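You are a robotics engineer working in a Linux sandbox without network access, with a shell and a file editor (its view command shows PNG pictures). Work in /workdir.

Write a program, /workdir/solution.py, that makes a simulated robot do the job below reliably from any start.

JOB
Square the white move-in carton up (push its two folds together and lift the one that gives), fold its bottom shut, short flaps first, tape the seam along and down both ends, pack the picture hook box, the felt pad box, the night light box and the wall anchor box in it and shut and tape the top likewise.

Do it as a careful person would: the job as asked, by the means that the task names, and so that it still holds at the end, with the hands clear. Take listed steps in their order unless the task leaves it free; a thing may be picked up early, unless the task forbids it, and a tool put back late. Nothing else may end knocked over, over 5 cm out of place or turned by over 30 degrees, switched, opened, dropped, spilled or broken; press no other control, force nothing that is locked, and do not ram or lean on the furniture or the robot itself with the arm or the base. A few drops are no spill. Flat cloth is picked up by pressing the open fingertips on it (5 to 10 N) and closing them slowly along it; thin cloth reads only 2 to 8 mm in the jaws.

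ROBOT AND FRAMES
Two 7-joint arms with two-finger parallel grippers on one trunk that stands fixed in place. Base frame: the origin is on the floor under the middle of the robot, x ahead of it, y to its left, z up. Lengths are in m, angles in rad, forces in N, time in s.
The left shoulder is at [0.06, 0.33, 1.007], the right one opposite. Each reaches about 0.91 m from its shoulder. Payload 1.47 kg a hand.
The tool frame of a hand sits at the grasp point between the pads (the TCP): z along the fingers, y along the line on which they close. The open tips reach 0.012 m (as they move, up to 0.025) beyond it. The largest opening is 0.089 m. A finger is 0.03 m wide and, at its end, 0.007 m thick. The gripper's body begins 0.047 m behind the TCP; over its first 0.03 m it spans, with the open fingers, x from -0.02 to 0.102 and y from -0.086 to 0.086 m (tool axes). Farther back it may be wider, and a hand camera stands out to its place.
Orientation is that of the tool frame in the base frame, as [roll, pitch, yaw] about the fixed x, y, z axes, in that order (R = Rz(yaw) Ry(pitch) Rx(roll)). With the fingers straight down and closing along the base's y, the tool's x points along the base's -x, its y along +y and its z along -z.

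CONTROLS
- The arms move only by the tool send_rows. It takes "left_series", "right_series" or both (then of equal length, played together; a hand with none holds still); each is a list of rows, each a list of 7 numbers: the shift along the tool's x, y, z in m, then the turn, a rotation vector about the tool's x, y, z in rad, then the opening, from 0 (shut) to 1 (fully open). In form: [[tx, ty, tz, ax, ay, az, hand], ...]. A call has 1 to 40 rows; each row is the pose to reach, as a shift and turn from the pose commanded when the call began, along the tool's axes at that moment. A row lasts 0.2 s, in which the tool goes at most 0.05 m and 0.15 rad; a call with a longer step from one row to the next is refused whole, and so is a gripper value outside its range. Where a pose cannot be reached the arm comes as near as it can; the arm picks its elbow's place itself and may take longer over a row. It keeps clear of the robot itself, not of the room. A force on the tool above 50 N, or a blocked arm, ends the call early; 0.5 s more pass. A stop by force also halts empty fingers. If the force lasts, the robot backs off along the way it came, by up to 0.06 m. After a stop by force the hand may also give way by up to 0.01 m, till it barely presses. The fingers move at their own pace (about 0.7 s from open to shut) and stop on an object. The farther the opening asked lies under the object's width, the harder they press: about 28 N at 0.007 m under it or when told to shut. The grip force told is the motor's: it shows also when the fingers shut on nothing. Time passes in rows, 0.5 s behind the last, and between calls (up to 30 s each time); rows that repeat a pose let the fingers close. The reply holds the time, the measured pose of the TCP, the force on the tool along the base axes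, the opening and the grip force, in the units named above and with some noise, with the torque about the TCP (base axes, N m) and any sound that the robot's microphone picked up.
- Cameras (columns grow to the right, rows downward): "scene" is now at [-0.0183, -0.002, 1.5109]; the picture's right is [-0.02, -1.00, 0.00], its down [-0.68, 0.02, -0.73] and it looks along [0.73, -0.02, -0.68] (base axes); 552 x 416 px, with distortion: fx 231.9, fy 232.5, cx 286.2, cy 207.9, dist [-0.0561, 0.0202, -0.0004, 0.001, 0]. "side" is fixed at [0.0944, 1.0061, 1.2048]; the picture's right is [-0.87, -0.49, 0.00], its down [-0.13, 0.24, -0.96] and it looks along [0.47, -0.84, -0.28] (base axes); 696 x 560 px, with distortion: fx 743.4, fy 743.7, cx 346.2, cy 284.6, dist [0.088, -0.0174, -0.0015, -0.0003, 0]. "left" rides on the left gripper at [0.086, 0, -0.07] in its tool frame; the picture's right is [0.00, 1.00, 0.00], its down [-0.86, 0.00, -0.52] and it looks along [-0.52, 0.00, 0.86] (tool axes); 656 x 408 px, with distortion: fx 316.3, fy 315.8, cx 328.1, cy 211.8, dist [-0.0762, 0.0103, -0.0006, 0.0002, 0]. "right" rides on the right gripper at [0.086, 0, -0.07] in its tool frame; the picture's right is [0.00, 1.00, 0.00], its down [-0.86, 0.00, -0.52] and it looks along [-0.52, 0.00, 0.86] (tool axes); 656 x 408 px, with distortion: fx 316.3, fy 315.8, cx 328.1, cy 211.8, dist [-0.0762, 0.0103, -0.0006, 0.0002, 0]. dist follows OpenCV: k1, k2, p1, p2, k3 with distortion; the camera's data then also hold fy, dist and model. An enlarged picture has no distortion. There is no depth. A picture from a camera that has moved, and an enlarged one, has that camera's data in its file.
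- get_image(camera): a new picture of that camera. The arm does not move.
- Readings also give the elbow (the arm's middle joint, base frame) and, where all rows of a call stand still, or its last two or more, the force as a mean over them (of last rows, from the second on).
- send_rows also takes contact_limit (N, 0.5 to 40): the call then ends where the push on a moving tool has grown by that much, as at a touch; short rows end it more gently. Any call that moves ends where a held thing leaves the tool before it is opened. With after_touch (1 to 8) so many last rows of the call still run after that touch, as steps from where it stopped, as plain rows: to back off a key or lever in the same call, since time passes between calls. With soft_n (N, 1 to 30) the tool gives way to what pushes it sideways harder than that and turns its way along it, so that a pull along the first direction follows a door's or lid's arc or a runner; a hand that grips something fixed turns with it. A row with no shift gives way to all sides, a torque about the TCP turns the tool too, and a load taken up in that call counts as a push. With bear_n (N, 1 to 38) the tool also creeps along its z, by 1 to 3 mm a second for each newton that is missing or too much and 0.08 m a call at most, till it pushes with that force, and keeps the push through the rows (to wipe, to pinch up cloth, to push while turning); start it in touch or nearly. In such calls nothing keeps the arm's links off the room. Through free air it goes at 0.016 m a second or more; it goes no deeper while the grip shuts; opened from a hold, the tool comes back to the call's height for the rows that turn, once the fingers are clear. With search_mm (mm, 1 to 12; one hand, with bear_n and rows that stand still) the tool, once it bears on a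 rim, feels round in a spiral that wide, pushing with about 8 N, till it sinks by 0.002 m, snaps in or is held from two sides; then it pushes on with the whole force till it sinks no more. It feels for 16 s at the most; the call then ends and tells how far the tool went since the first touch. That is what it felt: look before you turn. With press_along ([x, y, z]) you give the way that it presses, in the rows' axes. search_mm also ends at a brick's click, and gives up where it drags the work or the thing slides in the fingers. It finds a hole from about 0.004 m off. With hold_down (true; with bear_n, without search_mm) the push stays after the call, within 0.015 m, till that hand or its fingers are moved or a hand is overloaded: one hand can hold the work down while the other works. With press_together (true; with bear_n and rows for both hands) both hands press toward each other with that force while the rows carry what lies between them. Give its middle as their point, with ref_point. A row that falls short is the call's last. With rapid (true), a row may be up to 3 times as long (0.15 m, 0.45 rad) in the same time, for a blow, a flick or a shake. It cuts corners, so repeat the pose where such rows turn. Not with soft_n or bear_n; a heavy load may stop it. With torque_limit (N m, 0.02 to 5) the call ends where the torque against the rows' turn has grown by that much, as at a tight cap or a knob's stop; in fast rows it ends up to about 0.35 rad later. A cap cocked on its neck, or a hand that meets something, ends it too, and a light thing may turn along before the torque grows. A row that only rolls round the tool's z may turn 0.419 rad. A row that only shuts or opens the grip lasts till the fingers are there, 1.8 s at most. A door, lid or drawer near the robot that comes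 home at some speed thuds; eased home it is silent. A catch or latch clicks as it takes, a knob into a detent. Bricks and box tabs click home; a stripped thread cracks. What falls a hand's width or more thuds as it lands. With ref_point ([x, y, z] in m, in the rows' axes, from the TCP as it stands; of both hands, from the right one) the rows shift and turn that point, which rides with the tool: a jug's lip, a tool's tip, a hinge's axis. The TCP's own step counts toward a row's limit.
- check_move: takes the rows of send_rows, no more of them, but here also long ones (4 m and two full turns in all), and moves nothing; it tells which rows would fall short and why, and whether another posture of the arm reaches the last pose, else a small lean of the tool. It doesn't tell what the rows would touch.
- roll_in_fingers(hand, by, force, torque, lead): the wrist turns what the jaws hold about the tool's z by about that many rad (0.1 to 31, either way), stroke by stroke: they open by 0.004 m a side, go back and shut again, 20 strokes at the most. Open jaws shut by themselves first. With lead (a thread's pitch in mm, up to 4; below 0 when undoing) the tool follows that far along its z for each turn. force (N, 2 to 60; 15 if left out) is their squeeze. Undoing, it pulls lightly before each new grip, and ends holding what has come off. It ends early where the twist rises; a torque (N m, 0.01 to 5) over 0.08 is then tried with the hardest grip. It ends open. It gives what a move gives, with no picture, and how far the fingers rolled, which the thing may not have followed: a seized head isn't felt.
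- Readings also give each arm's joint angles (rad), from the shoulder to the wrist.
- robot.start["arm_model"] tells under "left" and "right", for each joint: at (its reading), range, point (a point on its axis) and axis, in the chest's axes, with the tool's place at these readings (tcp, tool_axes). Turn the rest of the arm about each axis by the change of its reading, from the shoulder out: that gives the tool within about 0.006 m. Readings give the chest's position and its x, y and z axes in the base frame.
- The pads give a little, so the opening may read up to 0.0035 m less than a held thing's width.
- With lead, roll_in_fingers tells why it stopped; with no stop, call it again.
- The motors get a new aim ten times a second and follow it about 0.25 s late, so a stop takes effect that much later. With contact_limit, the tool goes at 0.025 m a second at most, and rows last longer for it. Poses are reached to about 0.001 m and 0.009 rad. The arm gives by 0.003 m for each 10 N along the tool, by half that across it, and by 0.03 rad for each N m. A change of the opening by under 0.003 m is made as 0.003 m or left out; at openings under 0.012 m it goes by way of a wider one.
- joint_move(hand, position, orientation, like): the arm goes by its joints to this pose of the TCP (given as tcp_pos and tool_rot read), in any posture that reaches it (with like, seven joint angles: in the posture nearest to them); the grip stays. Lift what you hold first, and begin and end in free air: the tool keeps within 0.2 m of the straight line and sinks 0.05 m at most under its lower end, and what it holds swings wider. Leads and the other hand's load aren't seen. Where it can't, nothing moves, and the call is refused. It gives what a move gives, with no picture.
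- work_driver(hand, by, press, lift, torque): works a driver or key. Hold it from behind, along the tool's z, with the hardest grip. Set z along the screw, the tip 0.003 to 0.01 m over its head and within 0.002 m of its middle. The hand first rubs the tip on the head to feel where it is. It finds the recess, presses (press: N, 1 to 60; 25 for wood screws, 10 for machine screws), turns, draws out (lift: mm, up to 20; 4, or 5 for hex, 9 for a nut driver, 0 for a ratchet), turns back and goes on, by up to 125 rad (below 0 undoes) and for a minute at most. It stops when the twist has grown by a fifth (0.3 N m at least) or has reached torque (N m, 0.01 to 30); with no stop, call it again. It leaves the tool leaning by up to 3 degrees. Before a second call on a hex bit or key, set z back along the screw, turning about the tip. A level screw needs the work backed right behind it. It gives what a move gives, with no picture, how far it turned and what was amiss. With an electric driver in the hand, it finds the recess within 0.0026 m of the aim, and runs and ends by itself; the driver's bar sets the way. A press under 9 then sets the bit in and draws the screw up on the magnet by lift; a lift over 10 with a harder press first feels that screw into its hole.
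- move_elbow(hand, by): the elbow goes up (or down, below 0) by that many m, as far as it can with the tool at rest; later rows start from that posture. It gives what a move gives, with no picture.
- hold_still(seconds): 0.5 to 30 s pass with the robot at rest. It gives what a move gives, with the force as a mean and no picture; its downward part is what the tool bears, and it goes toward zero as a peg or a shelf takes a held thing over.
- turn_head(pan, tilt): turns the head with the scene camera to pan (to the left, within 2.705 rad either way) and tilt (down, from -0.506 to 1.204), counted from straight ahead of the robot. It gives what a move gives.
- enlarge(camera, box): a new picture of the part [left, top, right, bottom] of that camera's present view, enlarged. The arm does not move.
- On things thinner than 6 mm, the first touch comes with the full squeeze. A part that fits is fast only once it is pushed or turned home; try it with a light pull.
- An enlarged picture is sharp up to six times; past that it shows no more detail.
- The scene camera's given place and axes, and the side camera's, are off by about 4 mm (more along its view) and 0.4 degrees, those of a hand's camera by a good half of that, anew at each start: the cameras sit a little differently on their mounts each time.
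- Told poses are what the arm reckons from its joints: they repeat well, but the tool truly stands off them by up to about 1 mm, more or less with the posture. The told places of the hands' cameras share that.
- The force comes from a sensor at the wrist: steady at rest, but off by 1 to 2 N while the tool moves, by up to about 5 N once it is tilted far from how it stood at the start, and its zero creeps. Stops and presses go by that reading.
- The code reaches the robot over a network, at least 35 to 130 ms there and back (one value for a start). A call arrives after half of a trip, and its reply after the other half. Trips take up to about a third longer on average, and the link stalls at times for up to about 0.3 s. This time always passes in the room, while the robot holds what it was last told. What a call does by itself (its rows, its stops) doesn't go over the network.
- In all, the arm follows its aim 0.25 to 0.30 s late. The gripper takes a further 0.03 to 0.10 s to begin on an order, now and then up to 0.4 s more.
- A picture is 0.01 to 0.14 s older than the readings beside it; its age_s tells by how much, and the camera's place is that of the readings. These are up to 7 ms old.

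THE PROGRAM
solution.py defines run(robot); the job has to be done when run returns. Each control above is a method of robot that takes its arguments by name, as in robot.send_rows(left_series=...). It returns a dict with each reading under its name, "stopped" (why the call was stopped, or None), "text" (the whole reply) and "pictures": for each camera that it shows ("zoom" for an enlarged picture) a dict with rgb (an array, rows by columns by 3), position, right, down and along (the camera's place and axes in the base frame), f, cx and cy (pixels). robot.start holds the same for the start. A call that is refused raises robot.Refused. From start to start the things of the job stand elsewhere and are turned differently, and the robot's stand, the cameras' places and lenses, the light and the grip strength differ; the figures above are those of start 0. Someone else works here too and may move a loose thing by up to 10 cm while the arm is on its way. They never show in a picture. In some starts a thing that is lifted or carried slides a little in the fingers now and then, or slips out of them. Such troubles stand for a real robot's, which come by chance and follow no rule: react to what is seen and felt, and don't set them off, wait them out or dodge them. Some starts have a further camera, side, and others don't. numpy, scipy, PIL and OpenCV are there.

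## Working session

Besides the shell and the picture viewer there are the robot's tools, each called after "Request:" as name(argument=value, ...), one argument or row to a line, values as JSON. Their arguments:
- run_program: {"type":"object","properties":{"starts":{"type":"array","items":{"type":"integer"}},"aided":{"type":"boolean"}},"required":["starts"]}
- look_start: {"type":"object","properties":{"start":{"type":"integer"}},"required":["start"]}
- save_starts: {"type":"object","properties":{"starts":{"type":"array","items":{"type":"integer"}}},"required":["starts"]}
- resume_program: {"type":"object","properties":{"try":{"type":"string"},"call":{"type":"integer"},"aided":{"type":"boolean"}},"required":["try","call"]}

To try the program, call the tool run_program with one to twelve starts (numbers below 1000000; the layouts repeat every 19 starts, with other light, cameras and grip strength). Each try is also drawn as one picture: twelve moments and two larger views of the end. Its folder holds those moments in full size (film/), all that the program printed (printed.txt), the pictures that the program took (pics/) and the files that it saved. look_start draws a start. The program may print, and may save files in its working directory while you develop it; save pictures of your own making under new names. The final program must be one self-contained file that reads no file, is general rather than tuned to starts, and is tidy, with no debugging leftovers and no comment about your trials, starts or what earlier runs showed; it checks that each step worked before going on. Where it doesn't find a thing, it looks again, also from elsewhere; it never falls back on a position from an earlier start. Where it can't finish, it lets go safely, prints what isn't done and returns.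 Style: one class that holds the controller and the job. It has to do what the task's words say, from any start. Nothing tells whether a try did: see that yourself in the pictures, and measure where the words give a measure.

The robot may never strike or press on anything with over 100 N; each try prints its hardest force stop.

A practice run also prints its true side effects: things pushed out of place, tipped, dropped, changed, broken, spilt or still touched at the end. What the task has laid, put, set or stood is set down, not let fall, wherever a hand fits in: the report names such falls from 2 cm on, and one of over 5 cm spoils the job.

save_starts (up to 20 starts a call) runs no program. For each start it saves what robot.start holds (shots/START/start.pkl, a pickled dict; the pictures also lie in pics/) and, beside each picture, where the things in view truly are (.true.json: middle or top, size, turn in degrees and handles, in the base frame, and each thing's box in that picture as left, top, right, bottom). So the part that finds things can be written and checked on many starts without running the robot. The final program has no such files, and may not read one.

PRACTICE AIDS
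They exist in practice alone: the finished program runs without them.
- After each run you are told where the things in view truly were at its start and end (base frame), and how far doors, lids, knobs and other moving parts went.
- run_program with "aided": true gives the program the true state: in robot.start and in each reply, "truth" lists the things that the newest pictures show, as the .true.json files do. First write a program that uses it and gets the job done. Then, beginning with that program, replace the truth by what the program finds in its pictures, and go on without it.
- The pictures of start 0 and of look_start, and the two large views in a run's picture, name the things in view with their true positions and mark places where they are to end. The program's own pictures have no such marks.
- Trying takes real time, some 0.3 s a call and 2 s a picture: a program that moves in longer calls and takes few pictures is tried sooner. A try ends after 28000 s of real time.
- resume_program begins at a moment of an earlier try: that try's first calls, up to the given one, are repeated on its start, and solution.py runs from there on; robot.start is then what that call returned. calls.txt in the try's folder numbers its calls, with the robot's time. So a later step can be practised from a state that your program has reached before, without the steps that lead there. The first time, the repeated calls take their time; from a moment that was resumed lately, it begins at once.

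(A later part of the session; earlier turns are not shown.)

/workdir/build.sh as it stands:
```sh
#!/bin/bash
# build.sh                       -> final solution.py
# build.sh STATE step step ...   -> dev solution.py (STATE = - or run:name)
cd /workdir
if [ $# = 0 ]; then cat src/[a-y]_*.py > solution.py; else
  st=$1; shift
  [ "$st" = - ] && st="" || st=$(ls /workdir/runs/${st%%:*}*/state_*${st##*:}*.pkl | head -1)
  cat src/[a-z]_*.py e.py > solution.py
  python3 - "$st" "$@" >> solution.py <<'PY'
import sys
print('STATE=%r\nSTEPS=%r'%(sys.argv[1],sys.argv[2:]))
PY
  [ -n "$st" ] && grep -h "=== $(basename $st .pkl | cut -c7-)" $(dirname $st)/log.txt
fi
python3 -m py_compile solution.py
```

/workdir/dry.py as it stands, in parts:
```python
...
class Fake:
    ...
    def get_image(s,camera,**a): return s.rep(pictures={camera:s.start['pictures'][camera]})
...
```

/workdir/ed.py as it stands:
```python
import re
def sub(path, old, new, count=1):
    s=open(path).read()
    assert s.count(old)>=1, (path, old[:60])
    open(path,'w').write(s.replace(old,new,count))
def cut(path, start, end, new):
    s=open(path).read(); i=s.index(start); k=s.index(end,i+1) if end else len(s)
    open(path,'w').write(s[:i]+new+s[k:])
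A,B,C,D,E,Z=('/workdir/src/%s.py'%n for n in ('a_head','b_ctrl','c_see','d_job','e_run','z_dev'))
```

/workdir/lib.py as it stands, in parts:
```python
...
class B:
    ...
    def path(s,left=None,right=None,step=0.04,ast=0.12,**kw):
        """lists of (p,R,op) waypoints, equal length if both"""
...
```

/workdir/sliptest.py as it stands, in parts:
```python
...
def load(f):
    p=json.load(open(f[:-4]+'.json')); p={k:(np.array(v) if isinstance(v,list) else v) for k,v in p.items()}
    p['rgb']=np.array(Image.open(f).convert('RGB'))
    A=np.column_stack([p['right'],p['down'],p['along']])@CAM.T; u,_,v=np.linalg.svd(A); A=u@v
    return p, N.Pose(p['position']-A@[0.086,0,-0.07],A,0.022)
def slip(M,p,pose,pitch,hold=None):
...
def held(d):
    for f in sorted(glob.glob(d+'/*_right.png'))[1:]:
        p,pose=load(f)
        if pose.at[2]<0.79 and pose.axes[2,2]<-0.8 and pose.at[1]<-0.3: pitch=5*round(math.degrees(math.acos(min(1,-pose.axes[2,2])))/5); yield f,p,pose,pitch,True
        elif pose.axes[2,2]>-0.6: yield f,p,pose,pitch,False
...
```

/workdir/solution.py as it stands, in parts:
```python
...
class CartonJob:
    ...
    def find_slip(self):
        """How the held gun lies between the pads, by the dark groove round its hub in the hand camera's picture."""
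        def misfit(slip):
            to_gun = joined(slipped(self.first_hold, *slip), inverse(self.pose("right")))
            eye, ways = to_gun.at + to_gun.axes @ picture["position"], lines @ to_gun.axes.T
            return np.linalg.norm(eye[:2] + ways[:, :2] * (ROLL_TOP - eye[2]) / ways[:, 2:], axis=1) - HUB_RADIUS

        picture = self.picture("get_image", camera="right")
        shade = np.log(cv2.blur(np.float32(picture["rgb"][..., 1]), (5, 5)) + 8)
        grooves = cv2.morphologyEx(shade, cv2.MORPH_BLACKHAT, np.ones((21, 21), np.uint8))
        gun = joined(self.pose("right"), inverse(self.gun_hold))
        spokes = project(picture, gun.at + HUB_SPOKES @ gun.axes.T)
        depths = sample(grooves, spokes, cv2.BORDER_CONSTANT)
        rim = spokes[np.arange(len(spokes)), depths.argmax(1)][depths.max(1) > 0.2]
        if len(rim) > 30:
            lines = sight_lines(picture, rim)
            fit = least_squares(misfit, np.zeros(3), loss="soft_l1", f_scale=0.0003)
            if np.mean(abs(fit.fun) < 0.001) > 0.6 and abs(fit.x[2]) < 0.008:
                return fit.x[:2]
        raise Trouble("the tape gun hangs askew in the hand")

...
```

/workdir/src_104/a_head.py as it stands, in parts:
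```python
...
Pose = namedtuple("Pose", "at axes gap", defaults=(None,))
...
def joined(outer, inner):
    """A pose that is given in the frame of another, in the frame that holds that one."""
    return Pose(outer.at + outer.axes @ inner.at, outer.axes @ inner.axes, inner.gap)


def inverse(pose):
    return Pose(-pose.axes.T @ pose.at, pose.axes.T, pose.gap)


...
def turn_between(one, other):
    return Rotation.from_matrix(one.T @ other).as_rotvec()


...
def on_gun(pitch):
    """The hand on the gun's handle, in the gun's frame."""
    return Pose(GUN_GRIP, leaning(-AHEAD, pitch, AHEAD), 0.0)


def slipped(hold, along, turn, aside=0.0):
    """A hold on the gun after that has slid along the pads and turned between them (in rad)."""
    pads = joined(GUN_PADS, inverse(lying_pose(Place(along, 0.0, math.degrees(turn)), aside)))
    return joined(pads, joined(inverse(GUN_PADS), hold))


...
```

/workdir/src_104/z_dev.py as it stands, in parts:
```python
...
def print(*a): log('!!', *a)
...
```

View /workdir/v/a.png

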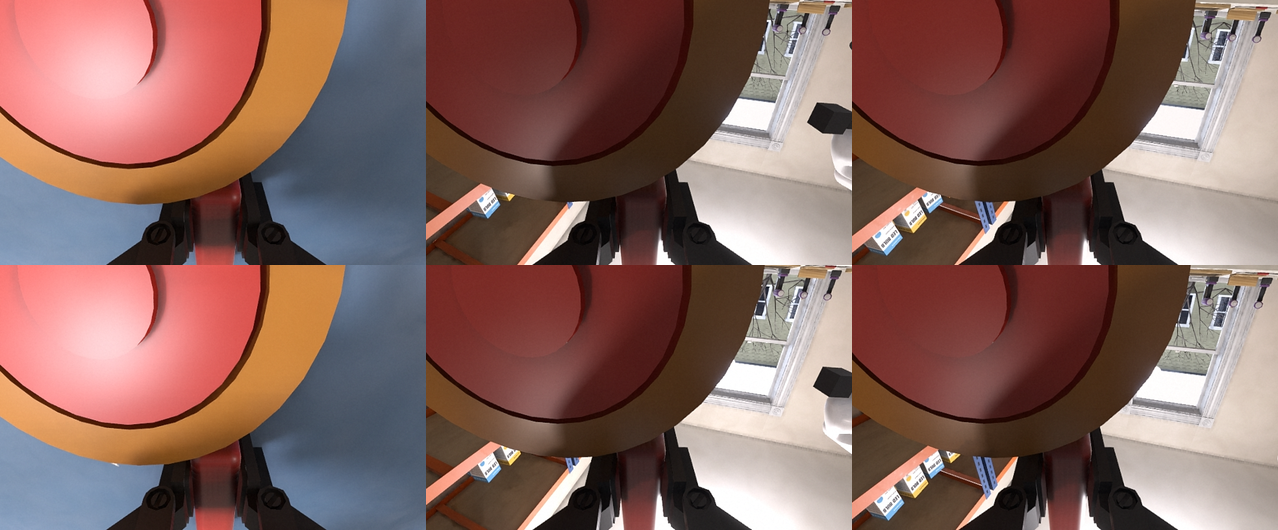

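```bash
cd /workdir && ls *.py; grep -l "find_slip\|HUB_SPOKES" *.py; cat runs/104_start160/pics/470_right.json; echo
```

```text
caltest.py
caltest2.py
caltest3.py
caltest4.py
caltest5.py
caltest_lib.py
cam.py
clear.py
depthtest.py
dp.py
dry.py
e.py
ed.py
exp1.py
g.py
g1.py
g2.py
gt.py
gunrest.py
ih.py
jumps.py
kin.py
lib.py
lib0.py
mont.py
p1.py
p2.py
plan.py
plate.py
roll2.py
rolls.py
sliptest.py
solution.py
summ.py
t.py
tabs.py
tmp_edit.py
wy.py
dry.py
p1.py
sliptest.py
solution.py
{"position": [0.7678, -0.2795, 0.904], "right": [-0.9475, 0.3197, -0.0029], "down": [-0.1575, -0.459, 0.8743], "along": [0.2782, 0.8289, 0.4853], "f": 316.3, "cx": 328.1, "cy": 211.8, "fy": 315.8, "dist": [-0.0762, 0.0103, -0.0006, 0.0002, 0], "model": "radial", "age_s": 0.028}
092: 114-125 all printed done, no side effects; 114 gun slid (retry), 117 long flap caught (retry); pics lost in restart
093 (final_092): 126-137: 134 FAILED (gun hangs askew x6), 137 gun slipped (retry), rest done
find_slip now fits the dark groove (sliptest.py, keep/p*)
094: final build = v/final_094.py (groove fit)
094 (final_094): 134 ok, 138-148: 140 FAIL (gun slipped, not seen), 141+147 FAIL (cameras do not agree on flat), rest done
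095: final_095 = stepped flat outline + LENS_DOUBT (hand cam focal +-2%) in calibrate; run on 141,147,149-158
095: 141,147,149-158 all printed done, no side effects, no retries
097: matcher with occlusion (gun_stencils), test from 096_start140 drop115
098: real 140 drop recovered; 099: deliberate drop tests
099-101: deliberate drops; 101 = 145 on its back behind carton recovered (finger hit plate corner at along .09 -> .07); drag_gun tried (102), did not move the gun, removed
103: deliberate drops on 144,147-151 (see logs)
```

```bash
cd /workdir; cat sliptest.py; ls keep keep/* | head -30; ls runs | tr '\n' ' '; nproc
```

```text
import sys, glob, json, math, re
sys.path.insert(0,'/tmp')
import numpy as np, cv2
from PIL import Image
import new_sol as N, old_sol as O
CAM=np.column_stack([[0,1,0],N.unit([-0.857,0,-0.515]),N.unit([-0.515,0,0.857])])
def load(f):
    p=json.load(open(f[:-4]+'.json')); p={k:(np.array(v) if isinstance(v,list) else v) for k,v in p.items()}
    p['rgb']=np.array(Image.open(f).convert('RGB'))
    A=np.column_stack([p['right'],p['down'],p['along']])@CAM.T; u,_,v=np.linalg.svd(A); A=u@v
    return p, N.Pose(p['position']-A@[0.086,0,-0.07],A,0.022)
def slip(M,p,pose,pitch,hold=None):
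    class J(M.CartonJob):
        def __init__(s): pass
        def picture(s,*a,**k): return p
        def pose(s,h): return pose
    j=J(); j.first_hold=M.on_gun(pitch); j.gun_hold=hold or j.first_hold
    ls=M.least_squares; info={}
    def spy(*a,**k):
        r=ls(*a,**k); info.update(n=len(r.fun),share=np.mean(abs(r.fun)<0.001),aside=r.x[2]); return r
    M.least_squares=spy
    try: x=j.find_slip()
    except M.Trouble: x=np.array([np.nan,np.nan])
    M.least_squares=ls
    return x*[1000,57.3],info
def held(d):
    for f in sorted(glob.glob(d+'/*_right.png'))[1:]:
        p,pose=load(f)
        if pose.at[2]<0.79 and pose.axes[2,2]<-0.8 and pose.at[1]<-0.3: pitch=5*round(math.degrees(math.acos(min(1,-pose.axes[2,2])))/5); yield f,p,pose,pitch,True
        elif pose.axes[2,2]>-0.6: yield f,p,pose,pitch,False
if __name__=='__main__':
  for d in sorted(glob.glob(sys.argv[1] if len(sys.argv)>1 else 'keep/p*')):
    row=[]; shares=[]; ns=[]; asides=[]
    for f,p,pose,pitch,first in held(d):
        o,io=slip(O,p,pose,pitch); n,i=slip(N,p,pose,pitch)
        shares.append(i.get('share',0)); ns.append(i.get('n',0)); asides.append(i.get('aside',0))
        if first: o0,n0=o,n; row.append('|')
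        else: row.append('%.1f,%.1f/%.1f,%.1f'%(*(o-o0),*(n-n0)))
    print(d[-3:],'share %.2f n %d aside %.1f..%.1f'%(min(shares),min(ns),min(asides)*1e3,max(asides)*1e3),' '.join(row))
keep:
cal
f140
f141
f147
h140
p126
p127
p128
p129
p130
p131
p132
p133
p134
p135
p136
p137

keep/cal:
126_right.json
126_right.png
126_zoom.json
126_zoom.png
127_right.json
127_right.png
127_zoom.json
127_zoom.png
128_right.json
128_right.png
002_start0 003_start12 004_start1 005_start1 006_start1 007_start1 008_start1 009_start1 010_start1 011_start1 012_start1 013_start1 014_start1 015_start1 016_start1 017_start1 018_start1 019_start1 020_start1 021_start1 022_start1 023_start1 024_start1 025_start1 026_start1 027_start1 028_start11 029_start0 030_start0 031_start0 032_start0 033_start0 034_start0 035_start0 036_start0 037_start0 038_start0 039_start0 040_start0 041_start0 042_start0 043_start0 044_start0 045_start0 046_start0 047_start0 048_start0 049_start0 049_start1 049_start2 049_start3 049_start4 049_start5 050_start0 050_start15 050_start5 051_start15 051_start5 052_start0 053_start0 054_start5 055_start5 056_start5 057_start5 058_start5 059_start15 059_start5 060_start15 061_start15 062_start5 063_start5 064_start5 065_start11 065_start5 066_start5 066_start7 067_start7 068_start7 069_start1 069_start2 069_start3 069_start4 070_start1 070_start3 070_start4 071_start11 071_start15 071_start18 071_start4 072_start11 072_start13 072_start16 072_start4 072_start5 072_start6 072_start8 072_start9 073_start11 074_start11 075_start0 075_start11 075_start4 075_start5 076_start11 077_start11 078_start0 078_start4 078_start5 079_start19 079_start20 079_start21 079_start22 079_start26 079_start29 079_start30 079_start31 079_start33 079_start36 080_start24 080_start34 080_start37 080_start38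 080_start39 080_start42 080_start45 080_start49 081_start0 081_start11 081_start19 081_start4 081_start5 082_start11 082_start19 082_start4 083_start50 083_start51 083_start52 083_start53 083_start54 083_start55 083_start57 083_start59 083_start60 083_start62 083_start63 083_start65 084_start54 085_start54 086_start66 086_start67 086_start68 086_start69 086_start70 086_start71 086_start72 086_start73 086_start74 086_start75 086_start76 086_start77 087_start78 087_start79 087_start80 087_start81 087_start82 087_start83 087_start84 087_start85 087_start86 087_start87 087_start88 087_start92 088_start100 088_start104 088_start106 088_start107 088_start108 088_start109 088_start110 088_start112 088_start95 088_start96 088_start98 088_start99 089_start104 089_start106 089_start109 089_start110 089_start29 089_start99 090_start109 090_start29 090_start99 091_start95 092_start114 092_start115 092_start116 092_start117 092_start118 092_start119 092_start120 092_start121 092_start122 092_start123 092_start124 092_start125 093_start126 093_start127 093_start128 093_start129 093_start130 093_start131 093_start132 093_start133 093_start134 093_start135 093_start136 093_start137 094_start134 094_start138 094_start139 094_start140 094_start141 094_start142 094_start143 094_start144 094_start145 094_start146 094_start147 094_start148 095_start141 095_start147 095_start149 095_start150 095_start151 095_start152 095_start153 095_start154 095_start155 095_start156 095_start157 095_start158 096_start140 097_start140 098_start140 099_start141 099_start142 099_start143 099_start144 099_start145 099_start146 100_start144 101_start145 102_start145 103_start144 103_start147 103_start148 103_start149 103_start150 103_start151 104_start159 104_start160 104_start161 104_start162 104_start163 104_start164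 104_start165 104_start166 104_start167 104_start168 104_start169 104_start170 2
```

```bash
cd /workdir && for d in runs/*; do n=$(ls $d/pics/*_right.png 2>/dev/null | wc -l); [ $n -gt 5 ] && echo -n "$(basename $d):$n "; done; echo; cp v/final_104.py /tmp/old_sol.py; cp v/final_104.py /tmp/new_sol.py
cat > sliptest2.py <<'EOF'
import sys, glob, pickle, os
from sliptest import *
dirs=sorted(glob.glob('keep/p*'))+sorted(glob.glob('runs/09[45]_*/pics'))+sorted(glob.glob('runs/10[4-9]_*/pics'))
M=N
for d in dirs:
    rows=[]
    for f,p,pose,pitch,first in held(d):
        n,i=slip(M,p,pose,pitch)
        rows.append((i.get('share',0),i.get('n',0),i.get('aside',0)*1e3,f))
    if rows: print(d, 'least share %.2f (%s) least n %d aside %.1f..%.1f'%(min(rows)[0],min(rows)[3][-13:],min(r[1] for r in rows),min(r[2] for r in rows),max(r[2] for r in rows)), len(rows))
EOF
python3 sliptest2.py
```

```text
093_start126:12 093_start127:12 093_start128:12 093_start129:12 093_start130:12 093_start131:12 093_start132:12 093_start133:12 093_start134:20 093_start135:12 093_start136:12 093_start137:14 094_start134:12 094_start138:14 094_start139:12 094_start140:9 094_start141:19 094_start142:12 094_start143:12 094_start144:12 094_start145:12 094_start146:12 094_start147:19 094_start148:12 095_start141:12 095_start147:12 095_start149:13 095_start150:12 095_start151:12 095_start152:12 095_start153:12 095_start154:12 095_start155:12 095_start156:12 095_start157:12 095_start158:12 096_start140:10 099_start141:12 099_start143:14 099_start144:12 099_start145:10 099_start146:12 101_start145:9 103_start144:10 103_start147:29 103_start148:10 103_start150:12 103_start151:8 104_start159:12 104_start160:16 104_start161:12 104_start162:12 104_start163:12 104_start164:12 104_start165:12 104_start166:12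 104_start167:12 104_start168:12 104_start169:12 104_start170:12 
keep/p126 least share 0.93 (197_right.png) least n 86 aside 0.2..0.7 8
keep/p127 least share 0.93 (465_right.png) least n 86 aside -1.1..-0.7 8
keep/p128 least share 0.88 (476_right.png) least n 85 aside 1.4..2.0 8
keep/p129 least share 0.86 (475_right.png) least n 86 aside 2.8..3.3 8
keep/p130 least share 0.89 (438_right.png) least n 84 aside 0.5..1.0 8
keep/p131 least share 0.92 (454_right.png) least n 85 aside 0.0..0.3 8
keep/p132 least share 0.92 (445_right.png) least n 85 aside -1.3..-0.7 8
keep/p133 least share 0.98 (172_right.png) least n 82 aside -1.9..-1.6 8
keep/p134 least share 0.96 (336_right.png) least n 89 aside -1.3..-0.9 12
keep/p135 least share 0.91 (189_right.png) least n 84 aside 1.5..1.9 8
keep/p136 least share 0.93 (176_right.png) least n 83 aside 1.6..2.0 8
keep/p137 least share 0.83 (540_right.png) least n 88 aside 2.3..2.9 9
runs/094_start134/pics least share 0.91 (185_right.png) least n 90 aside -1.5..-1.0 8
runs/094_start138/pics least share 0.87 (505_right.png) least n 86 aside 2.2..2.7 8
runs/094_start139/pics least share 0.92 (451_right.png) least n 87 aside -0.7..0.1 8
runs/094_start140/pics least share 1.00 (159_right.png) least n 85 aside 1.0..1.0 1
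runs/094_start142/pics least share 0.91 (211_right.png) least n 85 aside 1.0..1.4 8
runs/094_start143/pics least share 0.93 (472_right.png) least n 82 aside 2.0..2.5 8
runs/094_start144/pics least share 0.93 (466_right.png) least n 85 aside 0.9..1.5 8
runs/094_start145/pics least share 0.94 (203_right.png) least n 86 aside -0.3..0.2 8
runs/094_start146/pics least share 0.93 (461_right.png) least n 84 aside 0.3..0.9 8
runs/094_start148/pics least share 0.91 (471_right.png) least n 88 aside 0.7..1.1 8
runs/095_start141/pics least share 0.89 (182_right.png) least n 80 aside 2.3..3.3 8
runs/095_start147/pics least share 0.98 (491_right.png) least n 81 aside 1.0..1.2 8
runs/095_start149/pics least share 0.91 (164_right.png) least n 88 aside -0.4..0.3 8
runs/095_start150/pics least share 0.93 (437_right.png) least n 85 aside -0.5..-0.3 8
runs/095_start151/pics least share 0.89 (443_right.png) least n 90 aside -1.2..-0.1 8
runs/095_start152/pics least share 0.88 (457_right.png) least n 85 aside -0.4..0.7 8
runs/095_start153/pics least share 0.86 (168_right.png) least n 87 aside -1.7..-0.3 8
runs/095_start154/pics least share 0.92 (452_right.png) least n 84 aside 1.0..1.4 8
runs/095_start155/pics least share 0.94 (169_right.png) least n 82 aside 1.2..1.7 8
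runs/095_start156/pics least share 0.91 (463_right.png) least n 85 aside 1.5..2.0 8
runs/095_start157/pics least share 0.92 (479_right.png) least n 87 aside 0.1..0.7 8
runs/095_start158/pics least share 0.92 (454_right.png) least n 83 aside 2.0..2.4 8
runs/104_start159/pics least share 0.89 (460_right.png) least n 93 aside -2.7..-2.0 8
runs/104_start160/pics least share 0.92 (523_right.png) least n 83 aside 0.3..1.1 11
runs/104_start161/pics least share 0.90 (188_right.png) least n 83 aside 1.3..1.7 8
runs/104_start162/pics least share 0.92 (213_right.png) least n 86 aside 1.3..1.6 8
runs/104_start163/pics least share 0.91 (179_right.png) least n 86 aside 0.7..1.0 8
runs/104_start164/pics least share 0.94 (454_right.png) least n 83 aside 1.9..2.8 8
runs/104_start165/pics least share 0.90 (474_right.png) least n 88 aside -0.0..0.6 8
runs/104_start166/pics least share 0.90 (493_right.png) least n 83 aside 2.5..2.8 8
runs/104_start167/pics least share 0.85 (179_right.png) least n 87 aside 1.6..2.4 8
runs/104_start168/pics least share 0.90 (156_right.png) least n 86 aside 2.1..2.6 8
runs/104_start169/pics least share 0.90 (171_right.png) least n 83 aside 1.4..2.1 8
runs/104_start170/pics least share 0.92 (159_right.png) least n 86 aside 1.0..1.7 8
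```

```bash
cd /workdir && sed -n 405,445p runs/104_start160/calls.txt | tr '\n' ';'; cat > /tmp/t.py <<'EOF'
import sys; sys.path.insert(0,'/workdir')
from sliptest import *
L=[x for x in held('runs/104_start160/pics')]
for f,p,pose,pitch,first in L:
    if first: hold=N.on_gun(pitch); s0=None
    x,i=slip(N,p,pose,pitch,hold)
    if s0 is None: s0=x
    else: hold=N.slipped(N.on_gun(pitch),*((x-s0)/[1000,57.3]))
    print(f[-13:],pitch,first,np.round(x,2),i, json.load(open(f[:-4]+'.json'))['age_s'])
EOF
python3 /tmp/t.py
```

```text
405 850.8 s send_rows;406 851.9 s send_rows;407 853.7 s send_rows;408 855.3 s send_rows;409 860.6 s send_rows;410 862.6 s send_rows;411 862.8 s get_image;412 864.1 s send_rows;413 868.4 s send_rows;414 870.4 s send_rows;415 870.5 s get_image;416 870.7 s enlarge;417 877.6 s send_rows;418 879.7 s send_rows;419 879.8 s get_image;420 881.5 s send_rows;421 881.6 s get_image;422 882.9 s send_rows;423 888.4 s send_rows;424 894.3 s send_rows;425 895.6 s send_rows;426 896.9 s send_rows;427 897.9 s send_rows;428 899.8 s send_rows;429 901.8 s send_rows;430 903.7 s send_rows;431 907.5 s send_rows;432 912.8 s send_rows;433 914.7 s send_rows;434 916.6 s joint_move;435 916.7 s enlarge;436 916.9 s enlarge;437 921.6 s send_rows;438 922.5 s send_rows;439 922.6 s enlarge;440 923.9 s send_rows;441 926.0 s send_rows;442 927.4 s send_rows;443 928.9 s send_rows;444 931.0 s send_rows;445 932.0 s send_rows;171_right.png 0 True [ 1.02 -0.56] {'n': 84, 'share': np.float64(1.0), 'aside': np.float64(0.0005981471336623645)} 0.034
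175_right.png 0 False [ 0.75 -0.86] {'n': 84, 'share': np.float64(0.9642857142857143), 'aside': np.float64(0.0007247859802667648)} 0.043
178_right.png 0 False [ 1.02 -1.07] {'n': 84, 'share': np.float64(0.9285714285714286), 'aside': np.float64(0.0006346422965349739)} 0.047
206_right.png 0 False [ 1.32 -0.73] {'n': 84, 'share': np.float64(0.9523809523809523), 'aside': np.float64(0.0007858172668952181)} 0.051
464_right.png 0 True [ 0.68 -2.28] {'n': 83, 'share': np.float64(0.9879518072289156), 'aside': np.float64(0.0007877023321251032)} 0.024
468_right.png 0 False [ 1.09 -1.48] {'n': 83, 'share': np.float64(0.9397590361445783), 'aside': np.float64(0.0010272988894449516)} 0.02
470_right.png 0 False [ 1.15 -1.53] {'n': 82, 'share': np.float64(0.9390243902439024), 'aside': np.float64(0.0010733512614523272)} 0.028
519_right.png 0 True [ 1.34 -1.29] {'n': 84, 'share': np.float64(0.9880952380952381), 'aside': np.float64(0.0007402806597466746)} 0.034
523_right.png 0 False [1.96 0.41] {'n': 86, 'share': np.float64(0.9186046511627907), 'aside': np.float64(0.0003258789659557961)} 0.023
525_right.png 0 False [1.77 0.58] {'n': 84, 'share': np.float64(0.9285714285714286), 'aside': np.float64(0.0004487706435516089)} 0.034
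554_right.png 0 False [2.52 1.24] {'n': 85, 'share': np.float64(0.9647058823529412), 'aside': np.float64(0.00047720483270910854)} 0.051
```

```bash
cd /workdir && cp v/final_104.py solution.py && cat >> solution.py <<'EOF'


def run(robot):
    import pickle
    pickle.dump(robot.start, open("s421.pkl", "wb"))
    print(robot.start["text"])
    for i in range(6):
        r = robot.get_image(camera="right")
        pickle.dump(r, open(f"s42_{i}.pkl", "wb"))
        print(r["right_tcp_pos"], r["right_tool_rot"], r["pictures"]["right"]["position"], r["pictures"]["right"]["along"])
EOF
```

```text
(no output)
```

Request:
resume_program(
  try="104_start160",
  call=421,
)

```text
start 160: the program crashed; ended at 880 s after 1 calls; force stops 0; side effects: mk carton back top is still touched; mk carton front top is still touched; mk gun is still touched; picture: runs/105_start160/film.png
truly, at the start (base frame, m): picture hook box middle [0.639, 0.158, 0.766], turned 39.0 degrees; white move-in carton inside top [0.645, -0.18, 0.818], turned -90.0 degrees; felt pad box middle [0.73, 0.23, 0.763], turned 39.0 degrees; night light box middle [0.577, 0.235, 0.768], turned 39.0 degrees; wall anchor box middle [0.667, 0.308, 0.765], turned 39.0 degrees; white move-in carton left bottom flap middle [0.605, -0.145, 0.748], turned to 0.0 degrees (shut 90.0, open 0.0); white move-in carton front bottom flap middle [0.601, -0.18, 0.742], turned to 0.0 degrees (shut 90.0, open 0.0); white move-in carton back bottom flap middle [0.601, -0.33, 0.751], turned to 0.0 degrees (shut 90.0, open 0.0); white move-in carton right bottom flap middle [0.605, -0.365, 0.744], turned to -0.0 degrees (shut 90.0, open 0.0); white move-in carton left wall middle [0.69, -0.145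, 0.748], turned to 2.0 degrees (shut 90.0, open 0.0); white move-in carton back wall middle [0.69, -0.33, 0.751], turned to 178.0 degrees (shut 90.0, open 0.0); white move-in carton right wall middle [0.69, -0.365, 0.744], turned to 2.0 degrees (shut 90.0, open 0.0)
truly, at the end (base frame, m): picture hook box middle [0.672, -0.176, 0.764], turned -108.0 degrees; white move-in carton inside top [0.63, -0.149, 0.748], turned 161.0 degrees; felt pad box middle [0.604, -0.157, 0.76], turned -110.0 degrees; night light box middle [0.673, -0.18, 0.8], turned -109.0 degrees; wall anchor box middle [0.61, -0.155, 0.79], turned -109.0 degrees; white move-in carton right top flap middle [0.557, -0.122, 0.839], turned to 90.0 degrees (shut 90.0, open 0.0); white move-in carton back top flap middle [0.636, -0.11, 0.843], turned to 90.3 degrees (shut 90.0, open 0.0); white move-in carton front top flap middle [0.617, -0.185, 0.843], turned to 90.3 degrees (shut 90.0, open 0.0); red tape gun middle [0.81, -0.211, 0.941], turned -107.0 degrees; white move-in carton right wall middle [0.521, -0.111, 0.792], turned to 87.6 degrees (shut 90.0, open 0.0); white move-in carton back wall middle [0.649, -0.074, 0.792], turned to 92.4 degrees (shut 90.0, open 0.0); white move-in carton right bottom flap middle [0.557, -0.122, 0.745], turned to 89.7 degrees (shut 90.0, open 0.0); white move-in carton left top flap middle [0.696, -0.173, 0.839], turned to 90.0 degrees (shut 90.0, open 0.0); white move-in carton back bottom flap middle [0.636, -0.11, 0.742], turned to 90.0 degrees (shut 90.0, open 0.0); white move-in carton front bottom flap middle [0.617, -0.185, 0.742], turned to 90.0 degrees (shut 90.0, open 0.0); white move-in carton left bottom flap middle [0.696, -0.173, 0.745], turned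 to 89.7 degrees (shut 90.0, open 0.0)
truly, parts that move: white move-in carton left bottom flap turns from 90 (shut) to 0 (open) degrees: 0 at the start, 0 to 149.3 on the way, 89.7 at the end; white move-in carton front bottom flap turns from 90 (shut) to 0 (open) degrees: 0 at the start, 0 to 90.3 on the way, 90 at the end; white move-in carton back bottom flap turns from 90 (shut) to 0 (open) degrees: 0 at the start, -1.5 to 90.4 on the way, 90 at the end; white move-in carton right bottom flap turns from 90 (shut) to 0 (open) degrees: -0 at the start, -0 to 153.7 on the way, 89.7 at the end; white move-in carton left wall turns from 90 (shut) to 0 (open) degrees: 2 at the start, 2 to 135 on the way, 87.6 at the end; white move-in carton back wall turns from 90 (shut) to 0 (open) degrees: 178 at the start, 45 to 178 on the way, 92.4 at the end; white move-in carton right wall turns from 90 (shut) to 0 (open) degrees: 2 at the start, 2 to 135 on the way, 87.6 at the end; white move-in carton back top flap turns from 90 (shut) to 0 (open) degrees: 0 at the start, -58.6 to 90.6 on the way, 90.3 at the end
taken
Traceback (most recent call last):
  File "solution.py", line 1893, in run
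    print(r["right_tcp_pos"], r["right_tool_rot"], r["pictures"]["right"]["position"], r["pictures"]["right"]["along"])
          ~^^^^^^^^^^^^^^^^^
KeyError: 'right_tcp_pos'
```

```bash
cd /workdir && cp v/final_104.py solution.py; ls runs/105_start160 runs/105_start160/pics; cat runs/105_start160/printed.txt | head -20; python3 - <<'EOF'
import pickle,glob
for f in sorted(glob.glob('/workdir/runs/105_start160/*.pkl')):
    r=pickle.load(open(f,'rb'))
    print(f,{k:v for k,v in r.items() if k not in('pictures','arm_model')})
    for c,p in r['pictures'].items(): print('  ',c,{k:v for k,v in p.items() if k!='rgb'})
EOF
```

```text
runs/105_start160:
calls.txt
film
film.png
pics
printed.txt
s421.pkl
s42_0.pkl
solution.py

runs/105_start160/pics:
473_right.json
473_right.png
474_right.json
474_right.png
taken
Traceback (most recent call last):
  File "solution.py", line 1893, in run
    print(r["right_tcp_pos"], r["right_tool_rot"], r["pictures"]["right"]["position"], r["pictures"]["right"]["along"])
          ~^^^^^^^^^^^^^^^^^
KeyError: 'right_tcp_pos'
/workdir/runs/105_start160/s421.pkl {'stopped': None, 'text': 'taken', 'clock': 880.0, 'left_tcp_pos': [0.5773, -0.1317, 0.8677], 'left_tool_rot': [3.137, -0.5, -0.325], 'left_ft_force': [-3.5, 2.4, 16.3], 'left_wrist_torque': [0.22, 0.21, 0.06], 'left_width': 0.062, 'left_finger_force': 4.4, 'left_joint angles': [0.763, 0.599, -0.009, 1.67, -0.452, 0.45, 0.798], 'left_elbow': [0.2112, 0.1859, 1.2187], 'right_tcp_pos': [0.7917, -0.2102, 0.9869], 'right_tool_rot': [-3.098, 1.539, -1.855], 'right_ft_force': [0.8, -0.3, -4.0], 'right_wrist_torque': [-0.02, 0.15, 0.09], 'right_width': 0.0221, 'right_finger_force': 22.6, 'right_joint angles': [-0.483, 0.998, 0.595, 1.204, 1.213, 1.138, 1.059], 'right_elbow': [0.313, -0.429,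 1.1289], 'chest position': [-0.0002, 0.0001, 1.007], 'chest axes': [[1.0, 0.0001, 0.0003], [-0.0001, 1.0, -0.0001], [-0.0003, 0.0001, 1.0]], 'head pan, tilt': [-0.122, 0.871], 'taken': ''}
   right {'position': array([ 0.7679, -0.2794,  0.9038]), 'right': array([-0.9467,  0.3221, -0.0014]), 'down': array([-0.1588, -0.4629,  0.8721]), 'along': array([0.2803, 0.8258, 0.4894]), 'f': 316.3, 'cx': 328.1, 'cy': 211.8, 'fy': 315.8, 'dist': array([-0.0762,  0.0103, -0.0006,  0.0002,  0.    ]), 'model': 'radial', 'age_s': 0.027}
/workdir/runs/105_start160/s42_0.pkl {'stopped': None, 'text': 'taken', 'taken': ''}
   right {'position': array([ 0.768 , -0.2795,  0.9037]), 'right': array([-0.9466,  0.3223, -0.0016]), 'down': array([-0.159 , -0.4626,  0.8722]), 'along': array([0.2805, 0.8259, 0.4892]), 'f': 316.3, 'cx': 328.1, 'cy': 211.8, 'fy': 315.8, 'dist': array([-0.0762,  0.0103, -0.0006,  0.0002,  0.    ]), 'model': 'radial', 'age_s': 0.023}
```

```bash
cd /workdir && cat > /tmp/t.py <<'EOF'
import sys,pickle; sys.path.insert(0,'/workdir')
from sliptest import *
from scipy.spatial.transform import Rotation as R
r=pickle.load(open('runs/105_start160/s421.pkl','rb'))
pose=N.Pose(np.array(r['right_tcp_pos']),R.from_euler('xyz',r['right_tool_rot']).as_matrix(),0.022)
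p=r['pictures']['right']
p2,pose2=load('runs/105_start160/pics/473_right.png')
print('camera-derived vs read pose: mm',(pose2.at-pose.at)*1e3,'deg',np.degrees(N.turn_between(pose.axes,pose2.axes)))
print('resumed',slip(N,p,pose,0))
p0,pose0=load('runs/104_start160/pics/470_right.png')
print('orig picture, resumed reading',slip(N,p0,pose,0), (pose0.at-pose.at)*1e3, np.degrees(N.turn_between(pose.axes,pose0.axes)))
print('orig tool euler', R.from_matrix(pose0.axes).as_euler('xyz'), 'x', pose0.axes[:,0])
rng=np.random.default_rng(0)
for s_mm,s_deg in((0.1,0.03),(0.5,0.2),(1,0.5),(2,1)):
    out=[]
    for k in range(150):
        q=N.Pose(pose0.at+rng.normal(size=3)*s_mm/1e3,pose0.axes@R.from_rotvec(np.radians(rng.normal(size=3)*s_deg)).as_matrix(),0.022)
        x,i=slip(N,p0,q,0); out.append((np.isnan(x[0]),i['share'],i['aside']*1e3,*x))
    o=np.array(out,float); print(s_mm,s_deg,'fails',o[:,0].sum(),'min share',o[:,1].min().round(2),'aside',o[:,2].min().round(1),o[:,2].max().round(1),'sd',np.nanstd(o[:,3:],0).round(2))
EOF
python3 /tmp/t.py; sed -n 415,424p runs/105_start160/calls.txt
```

```text
camera-derived vs read pose: mm [-0.54824259 -0.50305447  0.78137727] deg [ 1.15818579e-02 -1.16848279e-01 -8.21313858e-05]
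resumed (array([-0.81001086, -1.48878688]), {'n': 82, 'share': np.float64(0.9634146341463414), 'aside': np.float64(0.0005579739222914531)})
orig picture, resumed reading (array([ 0.25237405, -1.75617256]), {'n': 82, 'share': np.float64(0.9390243902439024), 'aside': np.float64(0.0005163090771053353)}) [-0.81677596 -0.13323213  0.64114549] [-0.13263526  0.15070142 -0.09001777]
orig tool euler [-3.05807962  1.53627469 -1.81274151] x [-0.00826945 -0.0335095  -0.99940419]
0.1 0.03 fails 15.0 min share 0.94 aside 0.8 11.2 sd [0.1 0.1]
0.5 0.2 fails 0.0 min share 0.91 aside -0.7 2.7 sd [0.56 0.48]
1 0.5 fails 1.0 min share 0.91 aside -2.3 11.2 sd [1.06 0.98]
2 1 fails 0.0 min share 0.86 aside -5.8 6.8 sd [2.07 1.92]
415 868.8 s get_image
416 869.0 s enlarge
417 875.9 s send_rows
418 878.0 s send_rows
419 878.1 s get_image
420 879.9 s send_rows
421 880.0 s get_image
422 880.1 s get_image
```

```bash
cd /workdir && cat > /tmp/t2.py <<'EOF'
import sys,pickle,glob; sys.path.insert(0,'/workdir')
from sliptest import *
from scipy.spatial.transform import Rotation as R
from scipy.optimize import least_squares as LS
from functools import partial
variants={'now':{}, 'scale':dict(x_scale=[0.001,0.01,0.001]), 'scale3':dict(x_scale=[0.003,0.03,0.001]),'bounds':dict(bounds=([-0.03,-0.4,-0.009],[0.03,0.4,0.009]))}
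def run(v,p,q,pitch,hold=None):
    info={}
    def ls(*a,**k):
        r=LS(*a,**k,**variants[v]); info['x']=r.x; info['cost']=r.cost; return r
    N.least_squares=ls
    x,i=slip(N,p,q,pitch,hold); return x,{**i,**info}
rng=np.random.default_rng(0)
p0,pose0=load('runs/104_start160/pics/470_right.png')
Q=[N.Pose(pose0.at+rng.normal(size=3)*1e-4,pose0.axes@R.from_rotvec(np.radians(rng.normal(size=3)*0.03)).as_matrix(),0.022) for k in range(60)]
for v in variants:
    o=[run(v,p0,q,0) for q in Q]
    bad=[i for x,i in o if np.isnan(x[0])]
    print(v,'fails',len(bad),'good',np.round(o[0][1]['x'],4),o[0][1]['cost'],'bad',(np.round(bad[0]['x'],4),bad[0]['cost']) if bad else '')
dirs=sorted(glob.glob('keep/p*'))+sorted(glob.glob('runs/09[45]_*/pics'))+sorted(glob.glob('runs/104_*/pics'))
pics=[x for d in dirs for x in held(d)]
print(len(pics),'pictures')
res={v:[] for v in variants}
for f,p,pose,pitch,first in pics:
    base=run('scale',p,pose,pitch)[1]['x']
    for k in range(3):
        # k=0: tiny noise; k>0: the hand is told to be elsewhere, as if the gun had slipped
        a,t=(0,0) if k==0 else (rng.uniform(-0.01,0.01),rng.uniform(-0.13,0.13))
        h=N.on_gun(pitch)
        q=N.joined(N.joined(pose,N.inverse(h)),N.slipped(h,a,t))
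        q=N.Pose(q.at+rng.normal(size=3)*2e-4,q.axes@R.from_rotvec(np.radians(rng.normal(size=3)*0.05)).as_matrix(),0.022)
        for v in variants:
            x,i=run(v,p,q,pitch)
            e=(i['x']-base-[a,t,0]) if 'x' in i else np.full(3,np.nan)
            res[v].append((k,np.isnan(x[0]),*e))
for v in variants:
    o=np.array(res[v],float)
    for name,m in(('still',o[:,0]==0),('slipped',o[:,0]>0)):
        g=o[m&(o[:,1]==0)]
        print(v,name,'n',m.sum(),'fails',int(o[m,1].sum()),'max err mm %.1f deg %.1f'%(abs(g[:,2]).max()*1e3,abs(g[:,3]).max()*57.3),'>3mm',int((abs(g[:,2])>0.003).sum()))
EOF
time python3 /tmp/t2.py
```

```text
now fails 4 good [ 0.0011 -0.0257  0.0011] 2.607685539253191e-05 bad (array([ 0.0352, -0.7201,  0.0109]), np.float64(2.896083373116198e-19))
scale fails 0 good [ 0.0011 -0.0257  0.0011] 2.607685539253191e-05 bad 
scale3 fails 0 good [ 0.0011 -0.0257  0.0011] 2.6076855392532735e-05 bad 
bounds fails 0 good [ 0.0011 -0.0257  0.0011] 2.6076855393458213e-05 bad 
369 pictures
now still n 369 fails 0 max err mm 0.8 deg 0.6 >3mm 0
now slipped n 738 fails 12 max err mm 1.1 deg 1.0 >3mm 0
scale still n 369 fails 0 max err mm 0.8 deg 0.6 >3mm 0
scale slipped n 738 fails 12 max err mm 1.1 deg 1.0 >3mm 0
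scale3 still n 369 fails 0 max err mm 0.8 deg 0.6 >3mm 0
scale3 slipped n 738 fails 12 max err mm 1.1 deg 1.0 >3mm 0
bounds still n 369 fails 0 max err mm 0.8 deg 0.6 >3mm 0
bounds slipped n 738 fails 33 max err mm 1.7 deg 31.5 >3mm 0
real	0m48.282s
user	0m46.488s
sys	0m0.768s
```

```bash
cd /workdir && cat > /tmp/p.py <<'EOF'
from ed import *
sub(C,'''fit = least_squares(misfit, np.zeros(3), loss="soft_l1", f_scale=0.0003)''','''fit = least_squares(misfit, np.zeros(3), x_scale=[0.001, 0.01, 0.001], loss="soft_l1", f_scale=0.0003)''')
EOF
PYTHONPATH=/workdir python3 /tmp/p.py && ./build.sh && awk 'length>120' solution.py; diff solution.py v/final_104.py; cp solution.py v/final_106.py; rm -rf src_106; cp -r src src_106
```

```text
919c919
<             fit = least_squares(misfit, np.zeros(3), x_scale=[0.001, 0.01, 0.001], loss="soft_l1", f_scale=0.0003)
---
>             fit = least_squares(misfit, np.zeros(3), loss="soft_l1", f_scale=0.0003)
```

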